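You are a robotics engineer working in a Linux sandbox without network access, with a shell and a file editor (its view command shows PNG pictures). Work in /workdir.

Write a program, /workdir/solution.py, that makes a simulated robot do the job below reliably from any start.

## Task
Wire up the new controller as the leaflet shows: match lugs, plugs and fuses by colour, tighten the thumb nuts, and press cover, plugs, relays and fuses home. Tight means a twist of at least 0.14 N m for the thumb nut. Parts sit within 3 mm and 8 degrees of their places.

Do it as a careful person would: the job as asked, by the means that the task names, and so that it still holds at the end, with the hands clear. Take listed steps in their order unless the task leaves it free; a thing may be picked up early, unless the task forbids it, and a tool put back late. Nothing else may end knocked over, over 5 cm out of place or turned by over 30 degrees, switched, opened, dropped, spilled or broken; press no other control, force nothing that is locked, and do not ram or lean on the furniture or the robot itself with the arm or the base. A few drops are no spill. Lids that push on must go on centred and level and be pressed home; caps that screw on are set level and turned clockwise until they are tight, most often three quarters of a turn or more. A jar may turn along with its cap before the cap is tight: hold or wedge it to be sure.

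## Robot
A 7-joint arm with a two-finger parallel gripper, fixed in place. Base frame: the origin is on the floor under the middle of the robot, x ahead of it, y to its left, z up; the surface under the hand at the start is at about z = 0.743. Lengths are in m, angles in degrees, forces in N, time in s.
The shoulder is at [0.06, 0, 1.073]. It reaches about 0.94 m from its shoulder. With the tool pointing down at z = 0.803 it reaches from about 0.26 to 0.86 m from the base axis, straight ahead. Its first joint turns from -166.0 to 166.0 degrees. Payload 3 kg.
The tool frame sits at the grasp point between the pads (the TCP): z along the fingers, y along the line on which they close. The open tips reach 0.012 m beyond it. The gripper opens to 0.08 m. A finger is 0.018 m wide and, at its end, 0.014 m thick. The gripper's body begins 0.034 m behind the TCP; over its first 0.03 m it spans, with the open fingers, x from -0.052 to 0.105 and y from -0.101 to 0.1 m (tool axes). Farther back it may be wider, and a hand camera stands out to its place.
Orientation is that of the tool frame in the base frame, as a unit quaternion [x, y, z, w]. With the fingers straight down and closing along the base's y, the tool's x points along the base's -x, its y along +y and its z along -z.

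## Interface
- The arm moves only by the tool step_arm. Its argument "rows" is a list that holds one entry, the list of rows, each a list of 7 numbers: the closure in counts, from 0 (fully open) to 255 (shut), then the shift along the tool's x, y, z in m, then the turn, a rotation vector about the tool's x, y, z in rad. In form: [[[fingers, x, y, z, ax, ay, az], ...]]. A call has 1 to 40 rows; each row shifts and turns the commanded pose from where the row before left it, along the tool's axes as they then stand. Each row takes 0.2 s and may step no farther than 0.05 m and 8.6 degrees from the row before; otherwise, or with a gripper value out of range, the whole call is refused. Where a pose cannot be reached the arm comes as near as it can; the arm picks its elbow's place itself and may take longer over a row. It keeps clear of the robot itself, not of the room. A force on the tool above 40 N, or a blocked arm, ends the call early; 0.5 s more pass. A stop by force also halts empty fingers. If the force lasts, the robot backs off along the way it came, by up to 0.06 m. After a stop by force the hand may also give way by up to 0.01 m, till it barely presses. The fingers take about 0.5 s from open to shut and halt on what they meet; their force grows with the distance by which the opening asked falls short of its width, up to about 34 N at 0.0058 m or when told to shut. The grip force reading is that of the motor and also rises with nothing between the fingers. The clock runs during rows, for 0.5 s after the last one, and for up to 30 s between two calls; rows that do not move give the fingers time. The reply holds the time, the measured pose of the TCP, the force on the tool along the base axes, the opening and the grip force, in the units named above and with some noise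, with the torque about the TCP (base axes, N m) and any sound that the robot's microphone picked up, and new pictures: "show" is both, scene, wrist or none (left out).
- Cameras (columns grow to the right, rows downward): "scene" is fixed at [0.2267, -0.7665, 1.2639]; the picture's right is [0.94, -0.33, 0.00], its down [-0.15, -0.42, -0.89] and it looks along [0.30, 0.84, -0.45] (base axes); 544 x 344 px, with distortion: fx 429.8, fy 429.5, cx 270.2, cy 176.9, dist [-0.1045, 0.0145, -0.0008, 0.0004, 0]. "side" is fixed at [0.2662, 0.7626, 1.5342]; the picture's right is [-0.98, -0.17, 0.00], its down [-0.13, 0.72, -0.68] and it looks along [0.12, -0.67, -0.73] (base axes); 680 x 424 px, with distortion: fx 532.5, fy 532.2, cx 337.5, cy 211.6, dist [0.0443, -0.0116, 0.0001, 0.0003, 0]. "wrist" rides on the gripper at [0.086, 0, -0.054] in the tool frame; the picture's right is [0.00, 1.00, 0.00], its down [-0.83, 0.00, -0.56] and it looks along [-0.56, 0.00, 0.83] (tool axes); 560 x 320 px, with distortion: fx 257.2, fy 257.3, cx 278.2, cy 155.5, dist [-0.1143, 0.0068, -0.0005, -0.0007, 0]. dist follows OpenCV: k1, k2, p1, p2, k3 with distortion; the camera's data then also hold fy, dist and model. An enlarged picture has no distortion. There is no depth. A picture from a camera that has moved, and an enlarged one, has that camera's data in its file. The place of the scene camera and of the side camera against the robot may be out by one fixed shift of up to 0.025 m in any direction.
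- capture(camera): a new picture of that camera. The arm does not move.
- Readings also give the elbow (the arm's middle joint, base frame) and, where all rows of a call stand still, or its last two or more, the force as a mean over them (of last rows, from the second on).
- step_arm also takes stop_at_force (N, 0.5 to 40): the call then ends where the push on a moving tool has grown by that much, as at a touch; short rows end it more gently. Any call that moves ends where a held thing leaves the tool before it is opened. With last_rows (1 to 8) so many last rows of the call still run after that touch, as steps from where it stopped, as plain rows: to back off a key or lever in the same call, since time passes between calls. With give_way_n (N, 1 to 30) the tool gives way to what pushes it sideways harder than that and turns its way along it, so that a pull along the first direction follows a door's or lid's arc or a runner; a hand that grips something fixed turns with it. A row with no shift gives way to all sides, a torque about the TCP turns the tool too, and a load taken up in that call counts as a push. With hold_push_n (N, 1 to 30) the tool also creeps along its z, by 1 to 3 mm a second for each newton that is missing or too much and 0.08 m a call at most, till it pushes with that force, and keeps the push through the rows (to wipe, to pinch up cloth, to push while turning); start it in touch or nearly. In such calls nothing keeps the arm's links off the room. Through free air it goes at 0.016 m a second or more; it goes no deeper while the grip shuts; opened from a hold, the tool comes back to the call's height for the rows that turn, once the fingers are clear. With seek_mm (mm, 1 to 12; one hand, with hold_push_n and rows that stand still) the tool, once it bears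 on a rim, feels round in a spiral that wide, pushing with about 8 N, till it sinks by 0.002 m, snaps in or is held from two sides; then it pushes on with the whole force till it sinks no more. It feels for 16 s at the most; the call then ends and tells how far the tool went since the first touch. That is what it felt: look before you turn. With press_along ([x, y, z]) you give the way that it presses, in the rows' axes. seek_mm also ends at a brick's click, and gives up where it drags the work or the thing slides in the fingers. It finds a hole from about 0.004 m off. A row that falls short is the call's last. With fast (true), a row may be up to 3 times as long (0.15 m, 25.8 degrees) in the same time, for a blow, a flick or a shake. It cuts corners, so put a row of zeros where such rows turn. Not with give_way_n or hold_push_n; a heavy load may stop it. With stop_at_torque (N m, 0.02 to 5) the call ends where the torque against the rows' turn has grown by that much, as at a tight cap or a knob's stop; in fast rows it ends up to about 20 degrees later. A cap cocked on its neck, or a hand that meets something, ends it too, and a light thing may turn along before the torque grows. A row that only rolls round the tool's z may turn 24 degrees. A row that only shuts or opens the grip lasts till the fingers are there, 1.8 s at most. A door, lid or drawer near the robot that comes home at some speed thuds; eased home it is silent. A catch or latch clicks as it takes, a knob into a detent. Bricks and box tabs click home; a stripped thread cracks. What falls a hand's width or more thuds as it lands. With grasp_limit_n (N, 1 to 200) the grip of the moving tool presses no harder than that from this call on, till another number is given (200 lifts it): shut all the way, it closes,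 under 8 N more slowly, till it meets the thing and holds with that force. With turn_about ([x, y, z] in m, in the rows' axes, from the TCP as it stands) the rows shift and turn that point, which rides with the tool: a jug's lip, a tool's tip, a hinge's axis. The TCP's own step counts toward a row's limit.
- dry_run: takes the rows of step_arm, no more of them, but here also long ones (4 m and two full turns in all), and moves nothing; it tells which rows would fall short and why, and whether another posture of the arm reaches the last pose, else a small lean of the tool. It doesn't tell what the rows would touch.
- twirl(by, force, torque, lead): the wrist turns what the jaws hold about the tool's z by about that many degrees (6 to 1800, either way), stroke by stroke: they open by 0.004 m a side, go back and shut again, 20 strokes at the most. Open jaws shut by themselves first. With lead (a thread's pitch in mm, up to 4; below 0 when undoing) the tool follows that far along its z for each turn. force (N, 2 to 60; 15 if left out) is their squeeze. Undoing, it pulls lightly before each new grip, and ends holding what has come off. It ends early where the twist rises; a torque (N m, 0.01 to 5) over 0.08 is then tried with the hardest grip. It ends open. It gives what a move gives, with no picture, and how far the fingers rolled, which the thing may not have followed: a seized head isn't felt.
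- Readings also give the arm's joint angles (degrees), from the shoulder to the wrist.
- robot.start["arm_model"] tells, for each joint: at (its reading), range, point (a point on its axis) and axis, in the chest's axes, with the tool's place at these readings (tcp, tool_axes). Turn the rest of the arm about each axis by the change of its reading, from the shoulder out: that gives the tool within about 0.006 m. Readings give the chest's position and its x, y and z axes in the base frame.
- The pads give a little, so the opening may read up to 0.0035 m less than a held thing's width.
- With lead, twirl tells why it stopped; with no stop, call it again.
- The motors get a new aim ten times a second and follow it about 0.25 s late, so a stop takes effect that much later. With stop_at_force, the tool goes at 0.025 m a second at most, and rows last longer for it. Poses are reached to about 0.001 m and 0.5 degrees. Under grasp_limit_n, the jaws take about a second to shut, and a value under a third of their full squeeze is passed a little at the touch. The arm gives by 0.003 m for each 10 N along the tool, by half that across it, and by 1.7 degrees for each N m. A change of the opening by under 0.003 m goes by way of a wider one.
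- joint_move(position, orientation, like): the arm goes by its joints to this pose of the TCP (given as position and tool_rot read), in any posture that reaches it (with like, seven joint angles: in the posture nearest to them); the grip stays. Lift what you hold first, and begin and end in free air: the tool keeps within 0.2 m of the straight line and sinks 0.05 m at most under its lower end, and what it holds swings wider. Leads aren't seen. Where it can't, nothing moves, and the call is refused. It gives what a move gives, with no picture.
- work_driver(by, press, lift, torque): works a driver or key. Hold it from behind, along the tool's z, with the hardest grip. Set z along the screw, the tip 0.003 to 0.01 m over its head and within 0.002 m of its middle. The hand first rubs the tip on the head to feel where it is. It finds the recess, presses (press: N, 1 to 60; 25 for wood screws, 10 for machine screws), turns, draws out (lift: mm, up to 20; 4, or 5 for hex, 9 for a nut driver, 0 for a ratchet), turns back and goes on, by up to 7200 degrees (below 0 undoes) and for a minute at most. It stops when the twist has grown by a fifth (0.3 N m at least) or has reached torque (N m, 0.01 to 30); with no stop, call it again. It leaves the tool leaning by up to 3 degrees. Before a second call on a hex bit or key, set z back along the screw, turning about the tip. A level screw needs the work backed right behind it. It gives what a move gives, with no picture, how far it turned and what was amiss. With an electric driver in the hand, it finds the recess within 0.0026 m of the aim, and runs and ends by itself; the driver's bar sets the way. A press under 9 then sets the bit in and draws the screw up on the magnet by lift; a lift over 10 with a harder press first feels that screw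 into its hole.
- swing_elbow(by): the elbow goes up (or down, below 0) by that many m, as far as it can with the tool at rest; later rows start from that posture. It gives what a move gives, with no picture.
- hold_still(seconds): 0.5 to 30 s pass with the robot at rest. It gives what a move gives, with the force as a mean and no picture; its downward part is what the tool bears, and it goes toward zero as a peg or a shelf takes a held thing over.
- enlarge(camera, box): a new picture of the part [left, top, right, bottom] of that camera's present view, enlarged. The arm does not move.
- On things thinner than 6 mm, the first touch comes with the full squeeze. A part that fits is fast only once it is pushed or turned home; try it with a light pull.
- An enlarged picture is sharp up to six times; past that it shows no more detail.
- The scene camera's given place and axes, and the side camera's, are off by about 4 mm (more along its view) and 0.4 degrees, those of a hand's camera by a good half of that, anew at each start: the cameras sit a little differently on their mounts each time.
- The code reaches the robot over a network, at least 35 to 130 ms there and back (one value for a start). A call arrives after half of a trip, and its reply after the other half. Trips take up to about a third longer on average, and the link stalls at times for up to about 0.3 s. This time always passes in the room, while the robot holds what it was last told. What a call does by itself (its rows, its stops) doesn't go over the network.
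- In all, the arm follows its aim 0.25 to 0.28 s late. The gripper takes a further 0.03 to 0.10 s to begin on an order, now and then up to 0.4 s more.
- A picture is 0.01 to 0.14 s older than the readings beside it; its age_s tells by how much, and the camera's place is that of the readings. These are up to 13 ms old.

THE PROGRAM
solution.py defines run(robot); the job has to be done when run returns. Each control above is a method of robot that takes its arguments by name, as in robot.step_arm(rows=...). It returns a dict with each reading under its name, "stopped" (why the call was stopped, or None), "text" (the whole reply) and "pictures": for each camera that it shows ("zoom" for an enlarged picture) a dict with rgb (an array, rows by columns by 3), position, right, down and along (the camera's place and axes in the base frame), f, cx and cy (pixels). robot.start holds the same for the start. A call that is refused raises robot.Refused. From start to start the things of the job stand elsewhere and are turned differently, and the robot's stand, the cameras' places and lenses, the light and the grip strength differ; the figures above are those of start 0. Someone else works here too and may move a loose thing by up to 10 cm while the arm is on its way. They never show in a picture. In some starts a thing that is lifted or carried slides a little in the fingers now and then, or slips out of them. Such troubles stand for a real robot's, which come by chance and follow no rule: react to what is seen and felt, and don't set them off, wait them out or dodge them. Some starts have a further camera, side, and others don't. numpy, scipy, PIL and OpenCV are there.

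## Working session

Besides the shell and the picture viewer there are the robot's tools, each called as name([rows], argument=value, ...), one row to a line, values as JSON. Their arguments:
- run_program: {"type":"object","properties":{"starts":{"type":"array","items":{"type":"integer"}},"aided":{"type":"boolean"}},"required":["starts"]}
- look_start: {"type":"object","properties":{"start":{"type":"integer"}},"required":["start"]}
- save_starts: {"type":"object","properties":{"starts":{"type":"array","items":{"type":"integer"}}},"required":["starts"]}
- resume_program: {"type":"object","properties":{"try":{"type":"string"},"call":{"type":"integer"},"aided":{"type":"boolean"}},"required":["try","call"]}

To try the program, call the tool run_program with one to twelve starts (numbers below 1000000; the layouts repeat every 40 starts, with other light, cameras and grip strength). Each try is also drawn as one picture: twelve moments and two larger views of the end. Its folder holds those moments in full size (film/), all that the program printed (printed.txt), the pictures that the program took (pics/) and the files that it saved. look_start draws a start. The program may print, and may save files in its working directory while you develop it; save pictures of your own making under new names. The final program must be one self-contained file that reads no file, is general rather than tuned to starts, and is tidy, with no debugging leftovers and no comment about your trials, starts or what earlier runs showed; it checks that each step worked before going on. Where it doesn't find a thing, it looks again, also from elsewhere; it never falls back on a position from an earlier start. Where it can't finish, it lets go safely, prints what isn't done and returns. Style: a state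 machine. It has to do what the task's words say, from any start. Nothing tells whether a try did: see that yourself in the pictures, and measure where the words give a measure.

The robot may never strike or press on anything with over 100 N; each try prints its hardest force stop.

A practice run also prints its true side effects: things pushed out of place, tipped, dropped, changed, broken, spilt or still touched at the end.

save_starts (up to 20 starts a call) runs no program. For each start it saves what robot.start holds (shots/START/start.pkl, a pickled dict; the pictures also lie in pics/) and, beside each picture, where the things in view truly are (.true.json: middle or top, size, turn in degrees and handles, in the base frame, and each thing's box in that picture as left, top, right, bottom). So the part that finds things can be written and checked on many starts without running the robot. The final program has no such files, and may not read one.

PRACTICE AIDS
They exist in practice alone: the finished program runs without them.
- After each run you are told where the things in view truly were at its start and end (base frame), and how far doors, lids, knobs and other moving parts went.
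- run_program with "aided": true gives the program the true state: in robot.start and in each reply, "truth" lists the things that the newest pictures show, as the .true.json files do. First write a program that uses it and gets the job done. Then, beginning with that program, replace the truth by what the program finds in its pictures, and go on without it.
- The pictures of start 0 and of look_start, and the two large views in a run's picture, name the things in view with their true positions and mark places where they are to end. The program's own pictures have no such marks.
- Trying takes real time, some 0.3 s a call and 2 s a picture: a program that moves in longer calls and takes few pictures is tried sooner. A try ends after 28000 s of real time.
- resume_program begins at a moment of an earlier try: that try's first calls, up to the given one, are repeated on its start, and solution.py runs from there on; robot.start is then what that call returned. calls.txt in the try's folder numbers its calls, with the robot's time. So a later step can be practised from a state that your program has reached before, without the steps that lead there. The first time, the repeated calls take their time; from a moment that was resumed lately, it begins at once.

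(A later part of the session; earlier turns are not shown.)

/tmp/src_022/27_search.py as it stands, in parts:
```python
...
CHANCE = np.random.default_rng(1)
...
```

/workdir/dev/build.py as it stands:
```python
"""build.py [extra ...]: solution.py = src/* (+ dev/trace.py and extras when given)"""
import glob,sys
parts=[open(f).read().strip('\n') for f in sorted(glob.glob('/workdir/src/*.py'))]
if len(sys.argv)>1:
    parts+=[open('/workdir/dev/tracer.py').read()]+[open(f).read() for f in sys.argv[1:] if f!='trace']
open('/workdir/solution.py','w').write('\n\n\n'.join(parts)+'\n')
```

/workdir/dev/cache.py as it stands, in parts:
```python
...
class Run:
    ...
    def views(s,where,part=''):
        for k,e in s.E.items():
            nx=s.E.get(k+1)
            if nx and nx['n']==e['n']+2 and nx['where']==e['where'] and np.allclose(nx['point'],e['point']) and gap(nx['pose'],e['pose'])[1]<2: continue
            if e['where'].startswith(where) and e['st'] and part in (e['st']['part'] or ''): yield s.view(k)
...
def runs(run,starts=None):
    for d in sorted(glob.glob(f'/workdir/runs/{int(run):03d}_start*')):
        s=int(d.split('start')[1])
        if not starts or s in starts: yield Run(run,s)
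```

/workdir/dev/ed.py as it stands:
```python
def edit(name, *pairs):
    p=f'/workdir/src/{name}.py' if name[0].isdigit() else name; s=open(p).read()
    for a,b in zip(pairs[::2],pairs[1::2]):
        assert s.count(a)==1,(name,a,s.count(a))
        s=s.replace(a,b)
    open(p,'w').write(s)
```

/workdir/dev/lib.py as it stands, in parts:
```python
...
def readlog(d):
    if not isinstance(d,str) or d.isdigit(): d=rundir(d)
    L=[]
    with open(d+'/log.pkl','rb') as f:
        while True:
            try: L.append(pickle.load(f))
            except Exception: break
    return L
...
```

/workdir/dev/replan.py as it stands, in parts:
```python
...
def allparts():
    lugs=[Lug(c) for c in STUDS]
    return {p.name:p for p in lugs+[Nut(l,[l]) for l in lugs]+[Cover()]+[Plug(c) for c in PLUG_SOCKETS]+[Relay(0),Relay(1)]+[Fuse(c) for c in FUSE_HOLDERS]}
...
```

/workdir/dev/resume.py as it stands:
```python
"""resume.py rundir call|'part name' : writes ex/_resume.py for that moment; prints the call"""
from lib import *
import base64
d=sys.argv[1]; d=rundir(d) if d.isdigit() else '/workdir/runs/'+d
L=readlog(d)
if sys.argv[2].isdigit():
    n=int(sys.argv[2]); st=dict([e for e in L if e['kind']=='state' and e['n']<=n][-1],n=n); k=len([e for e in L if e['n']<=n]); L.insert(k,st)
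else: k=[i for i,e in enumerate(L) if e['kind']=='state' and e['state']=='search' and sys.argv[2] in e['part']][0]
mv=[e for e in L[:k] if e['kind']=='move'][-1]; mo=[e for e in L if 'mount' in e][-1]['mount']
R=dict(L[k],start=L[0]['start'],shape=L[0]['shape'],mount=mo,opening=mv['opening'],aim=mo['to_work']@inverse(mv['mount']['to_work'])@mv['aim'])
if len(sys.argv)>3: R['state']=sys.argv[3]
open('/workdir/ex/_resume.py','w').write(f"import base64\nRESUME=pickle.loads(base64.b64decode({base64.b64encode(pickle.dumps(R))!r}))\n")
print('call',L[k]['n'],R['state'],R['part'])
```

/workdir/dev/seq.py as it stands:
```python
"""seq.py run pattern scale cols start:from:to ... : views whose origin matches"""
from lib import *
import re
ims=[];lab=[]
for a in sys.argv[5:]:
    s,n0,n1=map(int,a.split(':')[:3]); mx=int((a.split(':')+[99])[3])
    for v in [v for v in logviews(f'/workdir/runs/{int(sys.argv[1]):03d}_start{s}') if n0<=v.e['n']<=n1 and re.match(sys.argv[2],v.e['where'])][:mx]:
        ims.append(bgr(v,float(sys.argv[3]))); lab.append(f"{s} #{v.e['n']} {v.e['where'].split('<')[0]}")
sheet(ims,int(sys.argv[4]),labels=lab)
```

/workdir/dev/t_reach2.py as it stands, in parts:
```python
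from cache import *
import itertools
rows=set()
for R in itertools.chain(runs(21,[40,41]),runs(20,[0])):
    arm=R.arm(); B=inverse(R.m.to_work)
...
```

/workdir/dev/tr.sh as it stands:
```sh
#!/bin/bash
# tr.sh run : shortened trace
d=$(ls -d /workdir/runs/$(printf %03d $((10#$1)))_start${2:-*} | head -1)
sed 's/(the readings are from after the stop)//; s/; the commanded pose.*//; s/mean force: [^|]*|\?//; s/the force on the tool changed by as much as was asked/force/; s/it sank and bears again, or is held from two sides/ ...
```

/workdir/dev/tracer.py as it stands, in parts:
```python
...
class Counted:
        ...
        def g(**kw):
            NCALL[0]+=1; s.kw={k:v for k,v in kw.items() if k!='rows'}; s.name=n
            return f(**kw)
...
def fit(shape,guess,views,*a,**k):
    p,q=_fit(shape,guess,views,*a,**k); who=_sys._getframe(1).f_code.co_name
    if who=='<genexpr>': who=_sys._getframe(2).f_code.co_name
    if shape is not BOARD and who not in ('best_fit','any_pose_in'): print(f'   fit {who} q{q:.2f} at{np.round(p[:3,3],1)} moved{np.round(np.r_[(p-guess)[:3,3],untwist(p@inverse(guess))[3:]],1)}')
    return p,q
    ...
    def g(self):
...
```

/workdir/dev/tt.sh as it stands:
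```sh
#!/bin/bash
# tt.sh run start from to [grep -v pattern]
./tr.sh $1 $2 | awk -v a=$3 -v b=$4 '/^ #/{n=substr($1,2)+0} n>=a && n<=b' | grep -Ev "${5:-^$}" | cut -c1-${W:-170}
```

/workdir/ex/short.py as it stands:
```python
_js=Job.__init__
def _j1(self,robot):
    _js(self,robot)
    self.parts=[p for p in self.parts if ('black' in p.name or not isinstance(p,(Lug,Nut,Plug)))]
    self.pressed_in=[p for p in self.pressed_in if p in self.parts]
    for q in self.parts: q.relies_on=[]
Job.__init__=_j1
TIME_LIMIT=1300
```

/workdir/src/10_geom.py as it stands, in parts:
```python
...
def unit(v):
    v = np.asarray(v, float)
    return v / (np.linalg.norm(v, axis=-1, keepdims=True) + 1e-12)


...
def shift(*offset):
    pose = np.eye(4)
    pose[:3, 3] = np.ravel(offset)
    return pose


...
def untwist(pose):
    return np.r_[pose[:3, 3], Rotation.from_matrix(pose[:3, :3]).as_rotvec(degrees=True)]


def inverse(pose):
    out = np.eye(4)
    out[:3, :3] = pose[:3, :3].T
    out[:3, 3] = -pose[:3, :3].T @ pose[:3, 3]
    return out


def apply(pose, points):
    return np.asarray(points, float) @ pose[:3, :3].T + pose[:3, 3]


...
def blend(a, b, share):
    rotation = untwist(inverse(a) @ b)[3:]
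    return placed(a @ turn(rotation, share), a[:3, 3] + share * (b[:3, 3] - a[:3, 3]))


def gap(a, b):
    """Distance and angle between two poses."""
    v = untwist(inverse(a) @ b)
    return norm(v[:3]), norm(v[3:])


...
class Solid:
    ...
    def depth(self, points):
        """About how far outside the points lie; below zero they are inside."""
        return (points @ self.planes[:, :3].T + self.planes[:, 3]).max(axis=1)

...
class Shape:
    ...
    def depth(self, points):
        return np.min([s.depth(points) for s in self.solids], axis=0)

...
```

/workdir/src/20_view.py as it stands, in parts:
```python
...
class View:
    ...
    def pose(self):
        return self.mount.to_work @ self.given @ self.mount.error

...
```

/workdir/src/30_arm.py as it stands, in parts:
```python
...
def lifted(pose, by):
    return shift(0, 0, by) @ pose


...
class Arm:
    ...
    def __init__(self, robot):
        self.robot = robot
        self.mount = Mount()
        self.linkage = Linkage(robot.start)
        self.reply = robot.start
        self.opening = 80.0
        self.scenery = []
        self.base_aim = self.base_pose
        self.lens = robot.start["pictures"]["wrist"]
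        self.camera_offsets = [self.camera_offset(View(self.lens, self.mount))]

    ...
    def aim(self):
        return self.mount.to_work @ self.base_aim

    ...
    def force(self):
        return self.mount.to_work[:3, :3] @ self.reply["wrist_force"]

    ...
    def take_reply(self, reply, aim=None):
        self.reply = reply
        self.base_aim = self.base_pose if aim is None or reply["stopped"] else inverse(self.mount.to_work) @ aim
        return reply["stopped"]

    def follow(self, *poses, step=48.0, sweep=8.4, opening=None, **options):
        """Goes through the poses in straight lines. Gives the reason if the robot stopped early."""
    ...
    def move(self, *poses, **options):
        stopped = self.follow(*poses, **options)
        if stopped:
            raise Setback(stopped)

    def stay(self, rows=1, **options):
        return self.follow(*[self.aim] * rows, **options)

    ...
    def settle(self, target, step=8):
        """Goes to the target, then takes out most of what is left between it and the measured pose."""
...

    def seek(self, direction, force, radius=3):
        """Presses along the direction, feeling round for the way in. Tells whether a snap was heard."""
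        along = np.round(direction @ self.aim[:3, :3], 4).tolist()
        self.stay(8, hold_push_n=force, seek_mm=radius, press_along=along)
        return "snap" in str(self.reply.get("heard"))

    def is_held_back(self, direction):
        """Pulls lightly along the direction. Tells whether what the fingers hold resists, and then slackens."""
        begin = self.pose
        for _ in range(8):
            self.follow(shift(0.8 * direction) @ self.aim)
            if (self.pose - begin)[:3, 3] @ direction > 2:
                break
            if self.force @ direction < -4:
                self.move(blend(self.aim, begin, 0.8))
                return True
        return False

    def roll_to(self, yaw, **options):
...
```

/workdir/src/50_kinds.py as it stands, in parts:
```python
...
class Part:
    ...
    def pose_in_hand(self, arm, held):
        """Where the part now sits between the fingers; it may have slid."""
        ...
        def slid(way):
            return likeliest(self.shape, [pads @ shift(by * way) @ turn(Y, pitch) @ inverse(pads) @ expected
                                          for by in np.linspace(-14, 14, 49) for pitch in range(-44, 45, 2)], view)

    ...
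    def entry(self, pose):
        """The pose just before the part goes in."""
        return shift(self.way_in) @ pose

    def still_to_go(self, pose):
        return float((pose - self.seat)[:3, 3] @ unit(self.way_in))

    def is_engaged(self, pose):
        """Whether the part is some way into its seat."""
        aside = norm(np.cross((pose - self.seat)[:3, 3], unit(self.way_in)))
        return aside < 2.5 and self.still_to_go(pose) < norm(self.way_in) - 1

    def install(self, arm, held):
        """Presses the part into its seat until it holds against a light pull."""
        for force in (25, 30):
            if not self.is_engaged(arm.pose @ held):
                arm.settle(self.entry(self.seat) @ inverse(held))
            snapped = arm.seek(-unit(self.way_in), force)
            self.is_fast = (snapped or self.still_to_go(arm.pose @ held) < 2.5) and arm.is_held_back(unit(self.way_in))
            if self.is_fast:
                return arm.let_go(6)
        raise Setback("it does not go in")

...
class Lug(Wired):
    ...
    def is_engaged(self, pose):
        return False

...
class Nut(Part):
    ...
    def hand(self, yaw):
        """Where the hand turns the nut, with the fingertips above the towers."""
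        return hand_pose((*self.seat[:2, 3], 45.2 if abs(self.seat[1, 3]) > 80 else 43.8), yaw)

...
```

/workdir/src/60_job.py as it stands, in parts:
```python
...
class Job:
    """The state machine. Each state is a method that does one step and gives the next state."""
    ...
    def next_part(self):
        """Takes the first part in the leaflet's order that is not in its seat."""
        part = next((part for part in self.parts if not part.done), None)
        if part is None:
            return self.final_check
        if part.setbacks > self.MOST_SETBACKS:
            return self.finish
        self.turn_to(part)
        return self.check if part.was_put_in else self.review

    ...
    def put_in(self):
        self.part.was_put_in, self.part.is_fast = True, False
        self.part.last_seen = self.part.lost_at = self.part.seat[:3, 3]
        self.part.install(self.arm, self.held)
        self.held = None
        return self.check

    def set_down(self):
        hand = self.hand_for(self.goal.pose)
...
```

```bash
cd /workdir/dev && for s in 84 86 87 89 93 96 97 101 105 110 114; do ./tr.sh 22 $s | awk '/^== put_in cover/{p=1} /^== search relay 1/{p=0} p' | grep -E "seek|settle|fit look" | cut -c1-175 | sed "s/^/$s/"; done
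```

```text
84 #126 t230 settle<install p[-0.6 1.3 56.8] y90 l9 d[-0.3 1. -1.6] F[0.4 0.3 -0.6] w43.6/33 
84 #127 t231 settle<install p[-0.6 0.6 57.5] y90 l9 d[-0.2 0.2 -0.9] F[-0.3 -0.3 0.6] w43.6/33 
84 #128 t232 settle<install p[-0. -0.3 58.3] y90 l9 d[0.4 -0.7 -0.1] F[-1.1 0.1 -0.1] w43.6/33 
84 #129 t234 seek<install p[0.4 0.9 46.3] y90 l9 d[0. 0. 0.] F[-0.1 0.3 0.4] w43.6/33 went: [-0.0004, 0.0001, -0.0007] | heard: snap | stop 8: sank
84 fit look_at_seat q0.99 at[0.3 -0. 45.4] moved[0.3 -0. 0.3 -0.1 2. -0. ]
86 #127 t222 settle<install p[0.2 1.4 58.4] y90 l0 d[0.2 0.4 0.2] F[0.8 -0.3 -1.2] w43.5/32 
86 #128 t226 seek<install p[0.4 -0.3 46.3] y90 l0 d[0. 0. 0.] F[0.4 0.1 1.4] w43.3/32 went: [0.0001, -0.0004, -0.0061] | stop 8: sank
86 #129 t228 seek<install p[0.2 -0.3 46.5] y90 l0 d[0. 0. 0.] F[-0.5 1.3 -0.6] w43.3/32 went: [-0.0001, 0.0001, 0.0002] | stop 7: sank
86 fit look_at_seat q0.99 at[0.1 0. 45.1] moved[0.1 0. -0.5 0.3 1.7 0.2]
87 #195 t348 settle<install p[1.2 0.5 60.6] y90 l1 d[1.3 -0.1 1.8] F[-0.3 -0.4 -1.1] w43.2/40 
87 #196 t349 settle<install p[-0.8 0.3 58.9] y90 l1 d[-0.6 -0.3 0.1] F[0.9 0.9 -0.6] w43.2/40 
87 #197 t352 seek<install p[0.1 1.5 47.1] y90 l1 d[0. 0. 0.] F[0.4 0.2 -0.4] w43.2/40 went: [-0.0001, 0.0002, -0.0007] | stop 8: sank
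87 #198 t354 seek<install p[0.1 1.5 47.1] y90 l1 d[0. 0. 0.] F[0.6 0.4 -0.6] w43.2/39 went: [-0.0001, 0.0, 0.0002] | stop 7: sank
87 fit look_at_seat q0.99 at[0.4 -0. 45.3] moved[0.4 -0. 0.7 0.2 1.9 0.2]
89 #109 t203 settle<install p[-1.4 1.5 66. ] y90 l1 d[-1.3 0.8 0.1] F[0.9 -1.2 -0.9] w43.1/41 
89 #110 t204 settle<install p[-1.5 1.9 65.7] y90 l1 d[-1.3 1.1 -0.1] F[-0.6 0.3 -0.6] w43.1/41 
89 #111 t204 settle<install p[0.2 0.2 65.3] y89 l1 d[0.4 -0.5 -0.6] F[-0.1 -0.4 -0.7] w43.1/41 
89 #112 t207 seek<install p[-0.1 0.7 54.2] y90 l0 d[0. 0. 0.] F[0.5 0.1 0.4] w43.4/41 went: [-0.0002, 0.0001, -0.0007] | stop 8: sank
89 #113 t209 seek<install p[0.1 0.8 54.9] y90 l0 d[0. 0. 0.] F[0.1 -0.2 2.5] w43.4/40 went: [0.0, 0.0002, 0.0009] | stop 7: sank
89 fit look_at_seat q0.99 at[0.3 -0. 46.6] moved[0.3 -0. 0.5 -0.1 2. -0.2]
93 #129 t216 settle<install p[0.2 23.8 56.7] y90 l0 d[0.3 -1.4 -0.9] F[0.4 1.1 -0.4] w43.3/31 
93 #130 t217 settle<install p[-0.1 24.6 57.9] y90 l0 d[-0. -0.6 0.3] F[0.4 1.3 -1.2] w43.3/31 
93 #131 t219 seek<install p[0.1 25.2 45.5] y90 l0 d[0. 0. 0.] F[0.4 1. 2.8] w43.3/31 went: [-0.0002, 0.0001, -0.0007] | heard: snap | stop 8: sank
93 fit look_at_seat q1.00 at[0.3 0. 45.5] moved[0.3 0. 0.4 -0.1 1.6 0.1]
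96 #125 t218 settle<install p[1.3 -0.9 56.3] y91 l1 d[1.1 -1. -1.2] F[-0.1 1.2 0. ] w43.6/43 
96 #126 t219 settle<install p[-0. 0. 57.3] y91 l1 d[-0.2 -0.1 -0.2] F[-0.6 0.1 0.6] w43.6/43 
96 #127 t224 seek<install p[-0.2 -2.9 45.4] y90 l1 d[0. 0. 0.] F[0.4 -0.4 -0.9] w43.6/43 went: [0.0019, -0.0024, -0.0079] | stop 8: sank
96 #128 t226 seek<install p[-0. -3. 45.3] y90 l1 d[0. 0. 0.] F[-0.2 0.2 -0.1] w43.6/43 went: [-0.0001, -0.0003, 0.0] | stop 8: sank
96 fit look_at_seat q1.00 at[0.3 -0.1 45.3] moved[0.3 -0.1 0.7 0. 2. 0. ]
97 #122 t210 settle<install p[1.1 -1. 55.7] y91 l10 d[1.2 -0.5 -1.2] F[-0.3 -0.4 -0.7] w43.6/36 
97 #123 t211 settle<install p[1. -0.5 56.6] y90 l10 d[1.1 -0.1 -0.2] F[-0. -0.3 0.3] w43.6/37 
97 #124 t212 settle<install p[-0. 0. 56.2] y90 l10 d[-0. 0.5 -0.6] F[0.4 0.4 -0.5] w43.6/37 
97 #125 t216 seek<install p[-0. -3.1 45.3] y90 l10 d[0. 0. 0.] F[0.1 0.5 0. ] w43.6/37 went: [0.002, -0.0027, -0.0078] | stop 8: sank
97 #126 t218 seek<install p[0.1 -3.1 45.2] y90 l10 d[0. 0. 0.] F[-0.1 0.4 -0.6] w43.6/37 went: [-0.0001, 0.0, 0.0001] | stop 7: sank
97 fit look_at_seat q0.99 at[0.2 -0. 45.3] moved[0.2 -0. 0.7 -0. 1.8 0. ]
101 #122 t225 settle<install p[0.2 23.7 59.6] y90 l0 d[0.3 -0.1 1.5] F[-0.1 0.5 0.1] w43.2/36 
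101 #123 t226 settle<install p[-0.7 24.6 57.9] y90 l0 d[-0.5 0.7 -0.2] F[-0.5 -0.6 0.1] w43.2/36 
101 #124 t227 settle<install p[-0.1 23.2 59. ] y90 l0 d[0.1 -0.6 0.8] F[-0.4 0.1 -0.9] w43.2/36 
101 #125 t230 seek<install p[0.1 23.7 46.4] y90 l1 d[0. 0. 0.] F[-1.1 0.4 3.1] w43.2/36 went: [0.0, 0.0004, -0.0007] | heard: snap | stop 8: sank
101 fit look_at_seat q0.99 at[0.3 -0. 45.6] moved[0.3 -0. 0.5 0. 1.7 0.1]
105 #124 t219 settle<install p[0.2 -0. 69. ] y90 l1 d[0.2 -0.7 0.8] F[0.2 0.5 -0.6] w42.7/37 
105 #125 t220 settle<install p[0. 0.3 68.6] y90 l1 d[0. -0.3 0.4] F[0.4 -0.4 -0.4] w42.7/37 
105 #126 t223 seek<install p[0.2 1.4 55.7] y90 l0 d[0. 0. 0.] F[0.3 0.3 -0.2] w42.7/37 went: [-0.0003, 0.0002, -0.0065] | stop 8: sank
105 #127 t225 seek<install p[0.1 1.3 55.5] y90 l0 d[0. 0. 0.] F[-0.1 0.8 -1.2] w42.7/36 went: [0.0, 0.0, 0.0] | stop 7: sank
105 fit look_at_seat q0.97 at[0.4 -0. 45.4] moved[0.4 -0. -0.2 0.1 2. -0. ]
110 #185 t353 settle<install p[-0.8 0.8 67.6] y90 l1 d[-0.9 0.7 -1.1] F[0.4 -0.2 -0.1] w43.1/27 
110 #186 t354 settle<install p[0.2 0.2 68.6] y90 l1 d[0.2 0.1 -0. ] F[0.1 0.7 0. ] w43.1/27 
110 #187 t357 seek<install p[0.2 0.3 55.7] y90 l0 d[0. 0. 0.] F[1.1 0. 0.9] w43.1/27 went: [-0.0002, 0.0, -0.0016] | heard: snap | stop 8: sank
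110 fit look_at_seat q1.00 at[0.4 -0. 45.7] moved[0.4 -0. 0.1 0. 1.9 -0.1]
114 #142 t258 settle<install p[0.8 -0. 57.1] y90 l0 d[0.9 -0.2 -1.4] F[-0.5 0.2 -0.7] w43.5/39 
114 #143 t259 settle<install p[0.6 -0.2 58.2] y90 l0 d[0.6 -0.4 -0.3] F[0.7 -0.1 -0.4] w43.5/39 
114 #144 t262 seek<install p[-0.2 0.1 46.6] y90 l0 d[0. 0. 0.] F[0.4 0.2 -0.2] w43.5/39 went: [-0.0008, -0.0003, -0.0062] | stop 8: sank
114 #145 t264 seek<install p[-0.2 -0.1 46.3] y90 l2 d[0. 0. 0.] F[-0.7 -0.1 -1. ] w43.5/39 went: [0.0002, -0.0003, -0.0001] | stop 8: sank
114 fit look_at_seat q0.98 at[0.3 -0. 47. ] moved[0.3 -0. -0.1 0. 2.1 0. ]
```

```bash
cd /workdir/dev && python resume.py 022_start86 129 carry && cat > /workdir/ex/cov.py <<'EOF'
def _carry(self):
    arm=self.arm; part=self.part; held=self.held
    def say(tag): print('X',tag,np.round((arm.pose@held)[:3,3],1),np.round(untwist(arm.pose@held@inverse(part.seat))[3:],1),'F',np.round(arm.force),'T',np.round(arm.torque,1),arm.reply.get('heard'),arm.reply['stopped'] and 'stop')
    def pull():
        b=arm.pose; o=[]
        for _ in range(16):
            arm.follow(lifted(arm.aim,1)); o.append(f"{arm.force[2]:.0f}{arm.reply.get('heard') or ''}")
            if (arm.pose-b)[2,3]>2: break
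        print('X pull',' '.join(o))
    say('start'); pull()
    for k in range(10):
        arm.settle(shift(CHANCE.normal(size=3)*0.5)@part.entry(part.seat)@inverse(held))
        if k%2: arm.seek(-Z,25); say('seek')
        else:
            arm.stay(8,hold_push_n=4); say('push4')
        for f in (8,15,25,30):
            if arm.reply.get('heard'): break
            arm.stay(8,hold_push_n=f); say(f'push{f}')
        pull()
    return None
Job.carry=_carry
EOF
cd /workdir && python dev/build.py trace ex/short.py ex/_resume.py ex/cov.py
```

```text
call 129 carry cover
```

resume_program(try="runs/022_start86", call=129)

```text
start 86: the program ran to its end; ended at 352 s after 105 calls; force stops 1, the hardest at 40 N; side effects: wr cover is still touched; picture: runs/027_start86/film.png
truly, at the start (base frame, m): red power lug middle [0.496, 0.533, 0.748], turned 59.0 degrees; yellow power lug middle [0.402, 0.543, 0.748], turned -49.0 degrees; green power lug middle [0.4, 0.49, 0.748], turned -39.0 degrees; blue power lug middle [0.347, 0.46, 0.748], turned -41.0 degrees; black power lug middle [0.385, 0.389, 0.748], turned -52.0 degrees; thumb nut middle [0.124, 0.454, 0.75], turned -49.0 degrees; thumb nut middle [0.103, 0.415, 0.75], turned 66.0 degrees; thumb nut middle [0.195, 0.392, 0.75], turned 76.0 degrees; thumb nut middle [0.176, 0.34, 0.75], turned 86.0 degrees; thumb nut middle [0.227, 0.326, 0.75], turned -94.0 degrees; terminal cover middle [0.287, 0.634, 0.752], turned -143.0 degrees; white throttle plug middle [0.657, 0.184, 0.749], turned 50.0 degrees; orange hall plug middle [0.703, 0.197, 0.749], turned 41.0 degrees; purple brake plug middle [0.744, 0.281, 0.749], turned 50.0 degrees; power relay middle [0.177, 0.488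, 0.765], turned -45.0 degrees; power relay middle [0.217, 0.448, 0.765], turned -45.0 degrees
truly, at the end (base frame, m): red power lug middle [0.496, 0.533, 0.748], turned 59.0 degrees; yellow power lug middle [0.402, 0.543, 0.748], turned -49.0 degrees; green power lug middle [0.4, 0.49, 0.748], turned -39.0 degrees; blue power lug middle [0.347, 0.46, 0.748], turned -41.0 degrees; black power lug middle [0.479, 0.219, 0.761], turned 45.0 degrees; thumb nut middle [0.124, 0.454, 0.75], turned -49.0 degrees; thumb nut middle [0.103, 0.415, 0.75], turned 66.0 degrees; thumb nut middle [0.195, 0.392, 0.75], turned 76.0 degrees; thumb nut middle [0.176, 0.34, 0.75], turned 86.0 degrees; thumb nut middle [0.466, 0.206, 0.772], turned -101.0 degrees; terminal cover middle [0.407, 0.266, 0.78], turned -45.0 degrees; white throttle plug middle [0.657, 0.184, 0.749], turned 50.0 degrees; orange hall plug middle [0.703, 0.197, 0.749], turned 41.0 degrees; purple brake plug middle [0.744, 0.281, 0.749], turned 50.0 degrees; power relay middle [0.177, 0.488, 0.765], turned -45.0 degrees; power relay middle [0.217, 0.448, 0.765], turned -45.0 degrees
```

```bash
cd /workdir/dev && ./tr.sh 27 86 | grep '^X'
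```

```text
X start [0.1 -1.4 45.7] [-0.1 -0. 0.1] F [-1. 0. -0.] T [-0. 0. 0.] None stop
X pull -3snap -7 -0pop
X push4 [0.1 -0.7 52. ] [-0.1 -0. 0.1] F [-2. -3. 2.] T [0.1 0. 0.1] None None
X push8 [0.3 -1.6 45.6] [-0.1 -0. 0.1] F [-1. -3. 6.] T [0. 0.1 0.1] snap None
X pull 3 3 -1 -5 1pop
X seek [0.2 -1.5 45.7] [0.1 0.1 0. ] F [-1. 0. 3.] T [-0. -0.1 0. ] snap stop
X pull -3 -7 -7 0pop
X push4 [0.4 -0.7 51.9] [-0. 0. 0.] F [-1. -2. 3.] T [0. 0. -0.] None None
X push8 [0.5 -1.1 51.5] [-0. 0. 0.] F [-1. -4. 7.] T [0. 0. 0.1] None None
X push15 [0.4 -1.1 47. ] [-0.2 0.1 0. ] F [-1. -4. 0.] T [-0.1 -0. 0. ] None None
X push25 [0.2 -1.5 45.6] [-0. 0. 0.] F [-7. -3. 26.] T [0. 0.2 0. ] snap None
X pull 25 22 19 15 14 10 8 4 -3 -4 -9 -2pop
X seek [0.7 -1.4 45.5] [3.2 -0.1 0.1] F [1. 0. -1.] T [-0. 0. 0.] None stop
X push8 [0.5 -1.6 45.5] [3.2 -0.1 0.1] F [-2. -0. 7.] T [0.1 0. 0. ] snap None
X pull 4 2 1 -5 -2pop
X push4 [-0.3 -0.3 50.6] [0.5 -0. -0. ] F [-0. -0. 2.] T [0.3 -0. -0.1] None None
X push8 [0.5 -1.2 45.4] [0.5 0.1 -0. ] F [1. -3. 6.] T [0.3 0.1 0.1] snap None
X pull 5 1 -2 -6 -0pop
X seek [0. -1.2 45.8] [-0.2 0.1 -0. ] F [2. 0. 0.] T [-0. -0. 0.] None stop
X push8 [0.2 -1.2 45.6] [-0.2 0.1 -0. ] F [-1. 1. 7.] T [-0. 0. -0.] snap None
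X pull 4 1 -4 -8 0pop
X push4 [0.2 -1. 48.7] [0.2 -0.2 -0. ] F [0. -5. -1.] T [-0. -0. 0.] None None
X push8 [0.2 -1.1 45.5] [0. -0.1 -0. ] F [-2. -3. 9.] T [-0.1 0.2 0. ] snap None
X pull 4 4 -3 -5 -4 -2pop
X seek [0.3 -0.8 45.6] [0.1 0.2 0.1] F [0. 0. -0.] T [0. 0. 0.] None stop
X push8 [0.3 -1. 45.5] [0.1 0.1 0.1] F [-2. 1. 7.] T [0. 0.1 -0. ] snap None
X pull 3 5 -2 -6 0pop
X push4 [-0.8 -1. 51.5] [-0.2 -0.2 -0.1] F [2. 1. 2.] T [-0.2 -0. 0. ] None None
X push8 [0.2 -1.1 45.6] [0.2 0.1 0.1] F [2. 1. 9.] T [0.1 0.2 0.1] snap None
X pull 5 3 -0 -3 -6 -1pop
X seek [-0.1 -1. 45.8] [0.2 0.2 0.1] F [0. -0. 0.] T [-0. -0.1 -0. ] None stop
X push8 [0.1 -1.2 45.7] [0.2 0.2 0.1] F [-2. 1. 6.] T [0. 0. -0.] snap None
X pull 4 3 -3 -3 2pop
```

```bash
cd /workdir/dev && python - <<'EOF'
from lib import *
L=readlog('/workdir/runs/027_start86'); e=[e for e in L if e['kind']=='move'][8]; print(e['reply'].keys())
EOF
cat > _e.py <<'EOF'
from ed import edit
edit('30_arm',
'''        self.scenery = []
''','''        self.scenery, self.pops, self.has_snapped = [], [], False
''',
'''        return reply["stopped"]

    def follow''','''        for sound in re.findall("snap|pop", str(reply.get("heard"))):
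            self.has_snapped = sound == "snap"
            self.pops += [self.pose[:3, 3]] * (sound == "pop")
        return reply["stopped"]

    def follow''',
'''    def seek(self, direction, force, radius=3):
        """Presses along the direction, feeling round for the way in. Tells whether a snap was heard."""
        along = np.round(direction @ self.aim[:3, :3], 4).tolist()
        self.stay(8, hold_push_n=force, seek_mm=radius, press_along=along)
        return "snap" in str(self.reply.get("heard"))
''','''    def press(self, direction, force, **options):
        self.stay(8, hold_push_n=force, press_along=np.round(direction @ self.aim[:3, :3], 4).tolist(), **options)

    def seek(self, direction, force):
        """Presses along the direction, feeling round for the way in."""
        self.press(direction, force, seek_mm=3)
''',
'''        """Pulls lightly along the direction. Tells whether what the fingers hold resists, and then slackens."""
        begin = self.pose
        for _ in range(8):
            self.follow(shift(0.8 * direction) @ self.aim)
            if (self.pose - begin)[:3, 3] @ direction > 2:
                break
            if self.force @ direction < -4:
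                self.move(blend(self.aim, begin, 0.8))
                return True
        return False
''','''        """Eases off and pulls very lightly along the direction. Tells whether what the fingers hold resists."""
        begin, push, way = self.pose, self.force @ direction, 0.0
        for _ in range(14):
            self.follow(*[shift((0.4 + 0.14 * max(push, 0)) * direction) @ self.aim] * 4)
            push, way = self.force @ direction, (self.pose - begin)[:3, 3] @ direction
            if push < -2.5 or way > 1.5:
                break
        self.base_aim = self.base_pose
        return push < -2.5 and way < 1.5
''',
'''self.reply["wrist_force"]''','''self.reply.get("mean force", self.reply["wrist_force"])''')
edit('00_head','import itertools\n','import itertools\nimport re\n')
edit('50_kinds',
'''        for force in (25, 30):
            if not self.is_engaged(arm.pose @ held):
                arm.settle(self.entry(self.seat) @ inverse(held))
            snapped = arm.seek(-unit(self.way_in), force)
            self.is_fast = (snapped or self.still_to_go(arm.pose @ held) < 2.5) and arm.is_held_back(unit(self.way_in))
''','''        outward, arm.has_snapped = unit(self.way_in), False
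        for force in (25, 30):
            if force < 30 and self.is_engaged(arm.pose @ held):
                arm.press(-outward, force)
            else:
                arm.settle(self.entry(self.seat) @ inverse(held))
                arm.seek(-outward, force)
            self.is_fast = (arm.has_snapped or self.still_to_go(arm.pose @ held) < 3) and arm.is_held_back(outward)
''')
edit('60_job',
'''        """Takes the first part in the leaflet's order that is not in its seat."""
''','''        """Takes the first part in the leaflet's order that is not in its seat, or may have been knocked loose."""
        for part in self.pressed_in:
            if part.done and any(part.shape.depth(apply(inverse(part.seat), [spot])) < 55 for spot in self.arm.pops):
                part.done, part.is_fast, part.was_put_in = False, False, True
''',
'''        part = next((part for part in self.parts if not part.done), None)
''','''        self.arm.pops.clear()
        part = next((part for part in self.parts if not part.done), None)
''',
'''        self.held = None
        return self.check
''','''        self.held = None
        self.arm.pops.clear()
        return self.check
''')
EOF
python _e.py; grep -n "arm.force\|self.force\|\.torque" ../src/*.py
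```

```text
dict_keys(['stopped', 'text', 'clock', 'position', 'tool_rot', 'wrist_force', 'torque', 'width', 'finger_force', 'joint angles', 'elbow', "joints allow a turn about the tool's z of", 'chest position', 'chest axes', 'stops so far'])
../src/30_arm.py:229:        begin, push, way = self.pose, self.force @ direction, 0.0
../src/30_arm.py:232:            push, way = self.force @ direction, (self.pose - begin)[:3, 3] @ direction
```

```bash
cd /workdir/dev && W=150 ./tt.sh 22 87 12 96 '^ fit|view|settle|look<|let_go|look_around|== (plan|appr|search|pick)|reach_down'; python seq.py 22 'look_around|pose_in_hand' 0.6 3 87:12:96:9
```

```text
 #15 t20 travel<locate_board p[-4.6 155.7 102.2] y105 l30 d[-1.1 3. 2.2] F[-0.4 0.2 -0.2] w80.0/0 
 route cost 12.5 w11/20 y183 l4 m23 -> [89. 120. 6.] y129 l-0 m47 coil -3
 #26 t47 travel<approach p[101.9 45.2 68.4] y183 l4 d[-0.6 0.7 0. ] F[-0.5 0.2 -1.1] w20.2/0 
 #30 t51 pick_up p[101.9 44.1 19.2] y183 l4 d[-0.4 -0.5 0.7] F[0.9 -1.3 2. ] w11.1/40 
 #31 t52 pick_up p[101.9 43.5 50.1] y183 l4 d[-0.5 -1.1 1.6] F[0.3 -0.8 -1.4] w11.0/40 
 #32 t54 travel<carry p[106.9 61.3 49. ] y160 l4 d[0. 0. 0.] F[3.4 -4.4 -0.3] w2.8/40 stop 5: the force on the tool passed its limit at 42 N 
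black lug: stop 5: the force on the tool passed its limit at 42 N 
== recover black lug (after call 32, cpu 12)
 #47 t87 travel<identify p[71.2 31.1 233.1] y1 l3 d[0.9 1.7 -1.1] F[0.4 -0.5 -0.3] w11.0/0 
 route cost 11.3 w11/20 y-17 l1 m52 -> [82. 135. 6.] y-51 l0 m46 coil 17
 #55 t112 travel<unwind p[117.8 19.3 223.9] y-4 l0 d[1.3 1.4 -2. ] F[-0.1 -0.5 -0.3] w11.0/0 
 #56 t115 unwind<approach p[116.7 17.8 225.9] y-5 l0 d[0. 0. 0.] F[0.6 -1.3 -0.3] w11.0/0 
 #57 t116 travel<approach p[116.9 57.7 69.6] y-17 l2 d[1. 0.8 1.5] F[0.2 0.4 0. ] w19.9/0 
 #63 t123 pick_up p[116.8 57.3 21.2] y-17 l1 d[0.1 0.1 -0.2] F[-0.1 0.1 1.1] w11.0/41 
 #64 t124 pick_up p[116.2 58.7 51. ] y-17 l1 d[-0.5 1.5 -0.4] F[0. -0.1 -0.4] w11.0/40 
 #65 t126 travel<carry p[81.8 134.5 35.4] y-51 l0 d[-0.5 -0.1 -2.2] F[0.5 -1.2 1.2] w11.0/40 
== set_down black lug (after call 66, cpu 26)
 #70 t131 touch<set_down p[81. 134.9 14.8] y-51 l3 d[-0.3 -1.1 1.1] F[-0.4 -0.2 1.4] w11.0/40 
 route cost 10.6 w11/24 y-75 l1 m38 -> seat y0 l10 m54 coil 71
 #80 t152 travel<approach p[95.9 125.2 68.1] y-75 l1 d[0.3 -2.3 -0.9] F[-0.8 -0.1 0.5] w23.1/0 
 #86 t158 pick_up p[94.9 128.2 17.7] y-75 l1 d[-0.6 0.5 -1.4] F[0.6 0. -1.1] w11.1/40 
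 #87 t159 pick_up p[94.5 128.8 48.4] y-75 l1 d[-1. 1.1 -0.7] F[-0.4 -0.1 -0.5] w11.1/40 
 #88 t162 travel<carry p[34.9 -83. 45.1] y0 l10 d[-0.1 0.9 0.5] F[-0.1 0.6 -0.2] w11.1/40 
== put_in black lug (after call 89, cpu 31)
 #93 t170 seek<install p[36.1 -83.4 26.5] y0 l8 d[0. 0. 0.] F[-1. -0.3 0.4] w11.0/40 went: [0.001, 0.0006, -0.0091] | stop 8: sank
== check black lug (after call 95, cpu 31)
```

View /tmp/m.png

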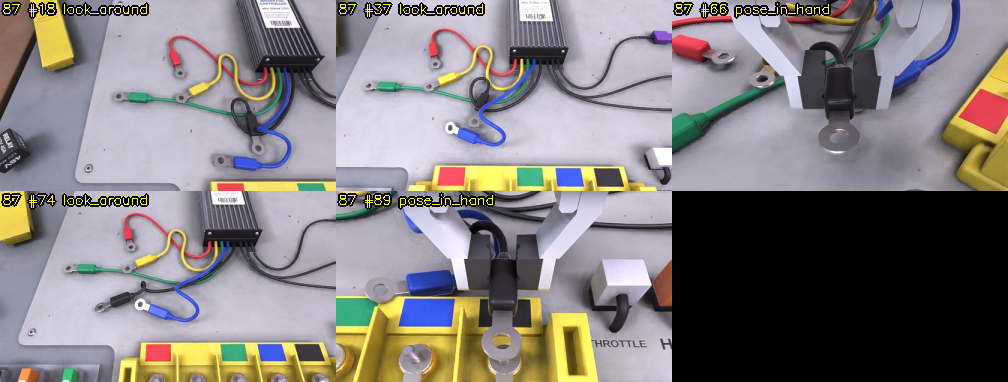

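```bash
cd /workdir/dev && cat > _e.py <<'EOF'
from ed import edit
edit('60_job','''height=max(part.carrying_height, 75 * self.aside), step=20)''','''height=max(part.carrying_height, 75 * self.aside), step=20, **part.caution)''')
edit('50_kinds','''    carrying_height = 75.0
    way_in = (0, 0, 14)
''','''    carrying_height = 75.0
    caution = {}
    way_in = (0, 0, 14)
''','''    reach = 190.0
''','''    reach = 190.0
    caution = {"stop_at_force": 30}
''')
EOF
python _e.py; cat > t_hand2.py <<'EOF'
from cache import *
import time
n=0;t=time.time()
for run in sys.argv[1:]:
  for R in runs(run):
    for v in R.views('pose_in_hand'):
        st=v.e['st']; part=allparts()[st['part']]
        class A: pose=v.hand; look=staticmethod(lambda *a:v)
        held=part.pose_in_hand(A,st['held']); n+=1
        old=next((e['held'] for e in R.L if e['kind']=='state' and e['n']>=v.e['n']),None)
        if old is None: continue
        d=min((gap(held@t,old) for t in part.symmetries),key=lambda g:g[1])
        if d[0]>1 or d[1]>3:
            q=lambda h:fit(part.shape,v.hand@h,[v],(1e-3,)*6,(0.45,))[1]
            print(run,R.start,v.e['n'],part.name[:12],f'q {q(old):.2f}->{q(held):.2f}',np.round(untwist(old@inverse(st['held'])))[[0,2,4]],np.round(untwist(held@inverse(st['held'])))[[0,2,4]])
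print(n,time.time()-t)
EOF
python t_hand2.py 22 > /tmp/a.txt & python t_hand2.py 21 > /tmp/b.txt; wait; cat /tmp/a.txt /tmp/b.txt
```

```text
22 110 326 orange fuse q 0.93->0.84 [ 1. -1.  4.] [ 0.  0. -2.]
22 80 303 green fuse q 0.77->0.89 [ 0.  0. -1.] [0. 1. 4.]
22 84 195 green fuse q 0.46->0.69 [ 1. -0. -2.] [ 1.  1. -2.]
22 86 302 orange fuse q 0.69->0.90 [-1.  1. 12.] [ 3. -4.  4.]
22 87 225 relay 1 q 0.30->0.88 [-0.  0.  1.] [ -8.   6. -48.]
22 87 241 relay 1 q 0.51->0.46 [  1.  -2. -44.] [ -8.   7. -44.]
22 87 341 green fuse q 0.88->0.94 [-0. -0.  4.] [ 1. -1.  4.]
22 89 246 green fuse q 0.71->0.82 [-1.  1.  5.] [ 2. -4. 11.]
22 96 124 cover q 0.82->0.94 [-0.  0.  1.] [2. 0. 1.]
97 83.20395159721375
21 40 130 thumb nut on q 0.64->0.91 [-2.  0. -0.] [-0. -0. -0.]
21 40 224 thumb nut on q 0.67->0.85 [-1.  0.  0.] [-0. -0. -0.]
21 40 332 thumb nut on q 0.58->0.86 [-1.  1.  1.] [-0.  0.  0.]
21 42 160 green lug q 0.83->0.89 [0. 1. 2.] [-2.  3. -0.]
21 42 470 green lug q 0.63->0.59 [ 7. -6. 10.] [ 1.  1. -1.]
21 42 510 green lug q 0.35->0.56 [ 0. -0. -1.] [ 4. -9. 34.]
21 42 616 green lug q 0.44->0.61 [-1. -1.  1.] [ 1. -3.  3.]
21 42 646 thumb nut on q 0.67->0.82 [-1.  0. -2.] [ 0. -1. -1.]
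21 42 722 green lug q 0.59->0.44 [ 4. -6.  6.] [-0. -1. -1.]
21 42 758 green lug q 0.33->0.62 [ 0. -0. -1.] [-11.  13.  37.]
21 44 294 thumb nut on q 0.64->0.91 [-1.  1.  1.] [ 0. -0.  0.]
21 44 443 thumb nut on q 0.57->0.93 [-1. -0. -0.] [ 1. -1. -2.]
21 45 103 red lug q 0.66->0.75 [ 3. -4. 11.] [-1. -2.  9.]
21 45 173 thumb nut on q 0.57->0.89 [-2.  1. -0.] [ 0. -0. -0.]
21 45 453 thumb nut on q 0.63->0.90 [-1.  0. -0.] [ 0. -0. -1.]
21 45 532 thumb nut on q 0.63->0.90 [-1.  1. -0.] [ 1. -0. -1.]
21 46 138 thumb nut on q 0.81->0.87 [ 0. -1. -0.] [-0. -0. -1.]
21 46 242 thumb nut on q 0.48->0.86 [-3.  2.  0.] [-1.  0.  1.]
21 46 329 thumb nut on q 0.54->0.86 [-3.  2. -1.] [-1.  0. -0.]
21 46 400 thumb nut on q 0.62->0.85 [-1.  1. -1.] [-0.  1. -1.]
21 46 470 thumb nut on q 0.76->0.87 [-1.  0. -0.] [-0. -0.  0.]
21 48 139 thumb nut on q 0.61->0.88 [-3.  2. -3.] [-0.  0. -1.]
21 48 190 thumb nut on q 0.59->0.95 [ 1.  0. -3.] [ 2.  0. -7.]
21 48 239 thumb nut on q 0.84->0.83 [ 0. -0.  0.] [-0.  0. -0.]
21 48 271 thumb nut on q 0.52->0.86 [-2.  1. -0.] [-0. -0. -1.]
21 48 432 thumb nut on q 0.58->0.90 [-1.  0.  0.] [ 0. -1. -1.]
21 48 480 thumb nut on q 0.59->0.93 [-0.  1. -6.] [ 2. -0. -6.]
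21 48 678 thumb nut on q 0.45->0.92 [ 4. -3.  6.] [-3.  3.  9.]
21 49 65 green lug q 0.77->0.75 [2. 2. 9.] [1. 3. 9.]
21 49 99 yellow lug q 0.74->0.84 [1. 1. 1.] [2. 0. 1.]
21 49 161 yellow lug q 0.63->0.59 [-6.  3.  1.] [ 8.  3. 24.]
21 49 387 thumb nut on q 0.64->0.90 [-1. -0. -0.] [ 1. -1. -2.]
21 49 578 thumb nut on q 0.67->0.94 [-0.  0.  1.] [ 1.  0. -2.]
21 49 941 thumb nut on q 0.50->0.65 [-3. -3.  6.] [  6.  -5. -25.]
21 50 138 thumb nut on q 0.54->0.89 [-1. -0. -1.] [ 1. -1. -2.]
21 50 227 thumb nut on q 0.59->0.91 [-3.  1.  2.] [-1. -1.  2.]
21 50 232 thumb nut on q 0.70->0.88 [ 1. -8. 12.] [ 5. -9.  2.]
21 50 237 thumb nut on q 0.36->0.90 [-1. -2. 14.] [-5.  1. 12.]
21 50 280 thumb nut on q 0.61->0.91 [ 1. -6.  4.] [ 0. -4. -3.]
21 50 437 thumb nut on q 0.65->0.92 [ 0. -1.  2.] [ 1. -0. -3.]
21 51 240 thumb nut on q 0.61->0.93 [-1.  0. -0.] [ 0. -1. -1.]
21 51 330 thumb nut on q 0.70->0.89 [-0. -1.  4.] [-1. -0.  3.]
21 51 411 thumb nut on q 0.62->0.92 [-1.  0.  0.] [ 0. -0. -1.]
21 51 475 thumb nut on q 0.68->0.91 [-0. -1.  2.] [ 1. -1. -2.]
21 51 557 thumb nut on q 0.55->0.87 [-1.  0.  3.] [-0.  0. -0.]
21 52 262 thumb nut on q 0.61->0.94 [-1.  0. -0.] [ 1. -1. -1.]
21 52 335 thumb nut on q 0.63->0.93 [-0. -1.  0.] [ 1. -1. -1.]
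172 125.80293607711792
```

```bash
cd /workdir && sed -i 's/for pitch in range(-44, 45, 2)\], view)/for pitch in range(-56, 57, 2)], view)/' src/50_kinds.py && python dev/build.py trace && rm -rf /tmp/src_028 && cp -r src /tmp/src_028
```

```text
(no output)
```

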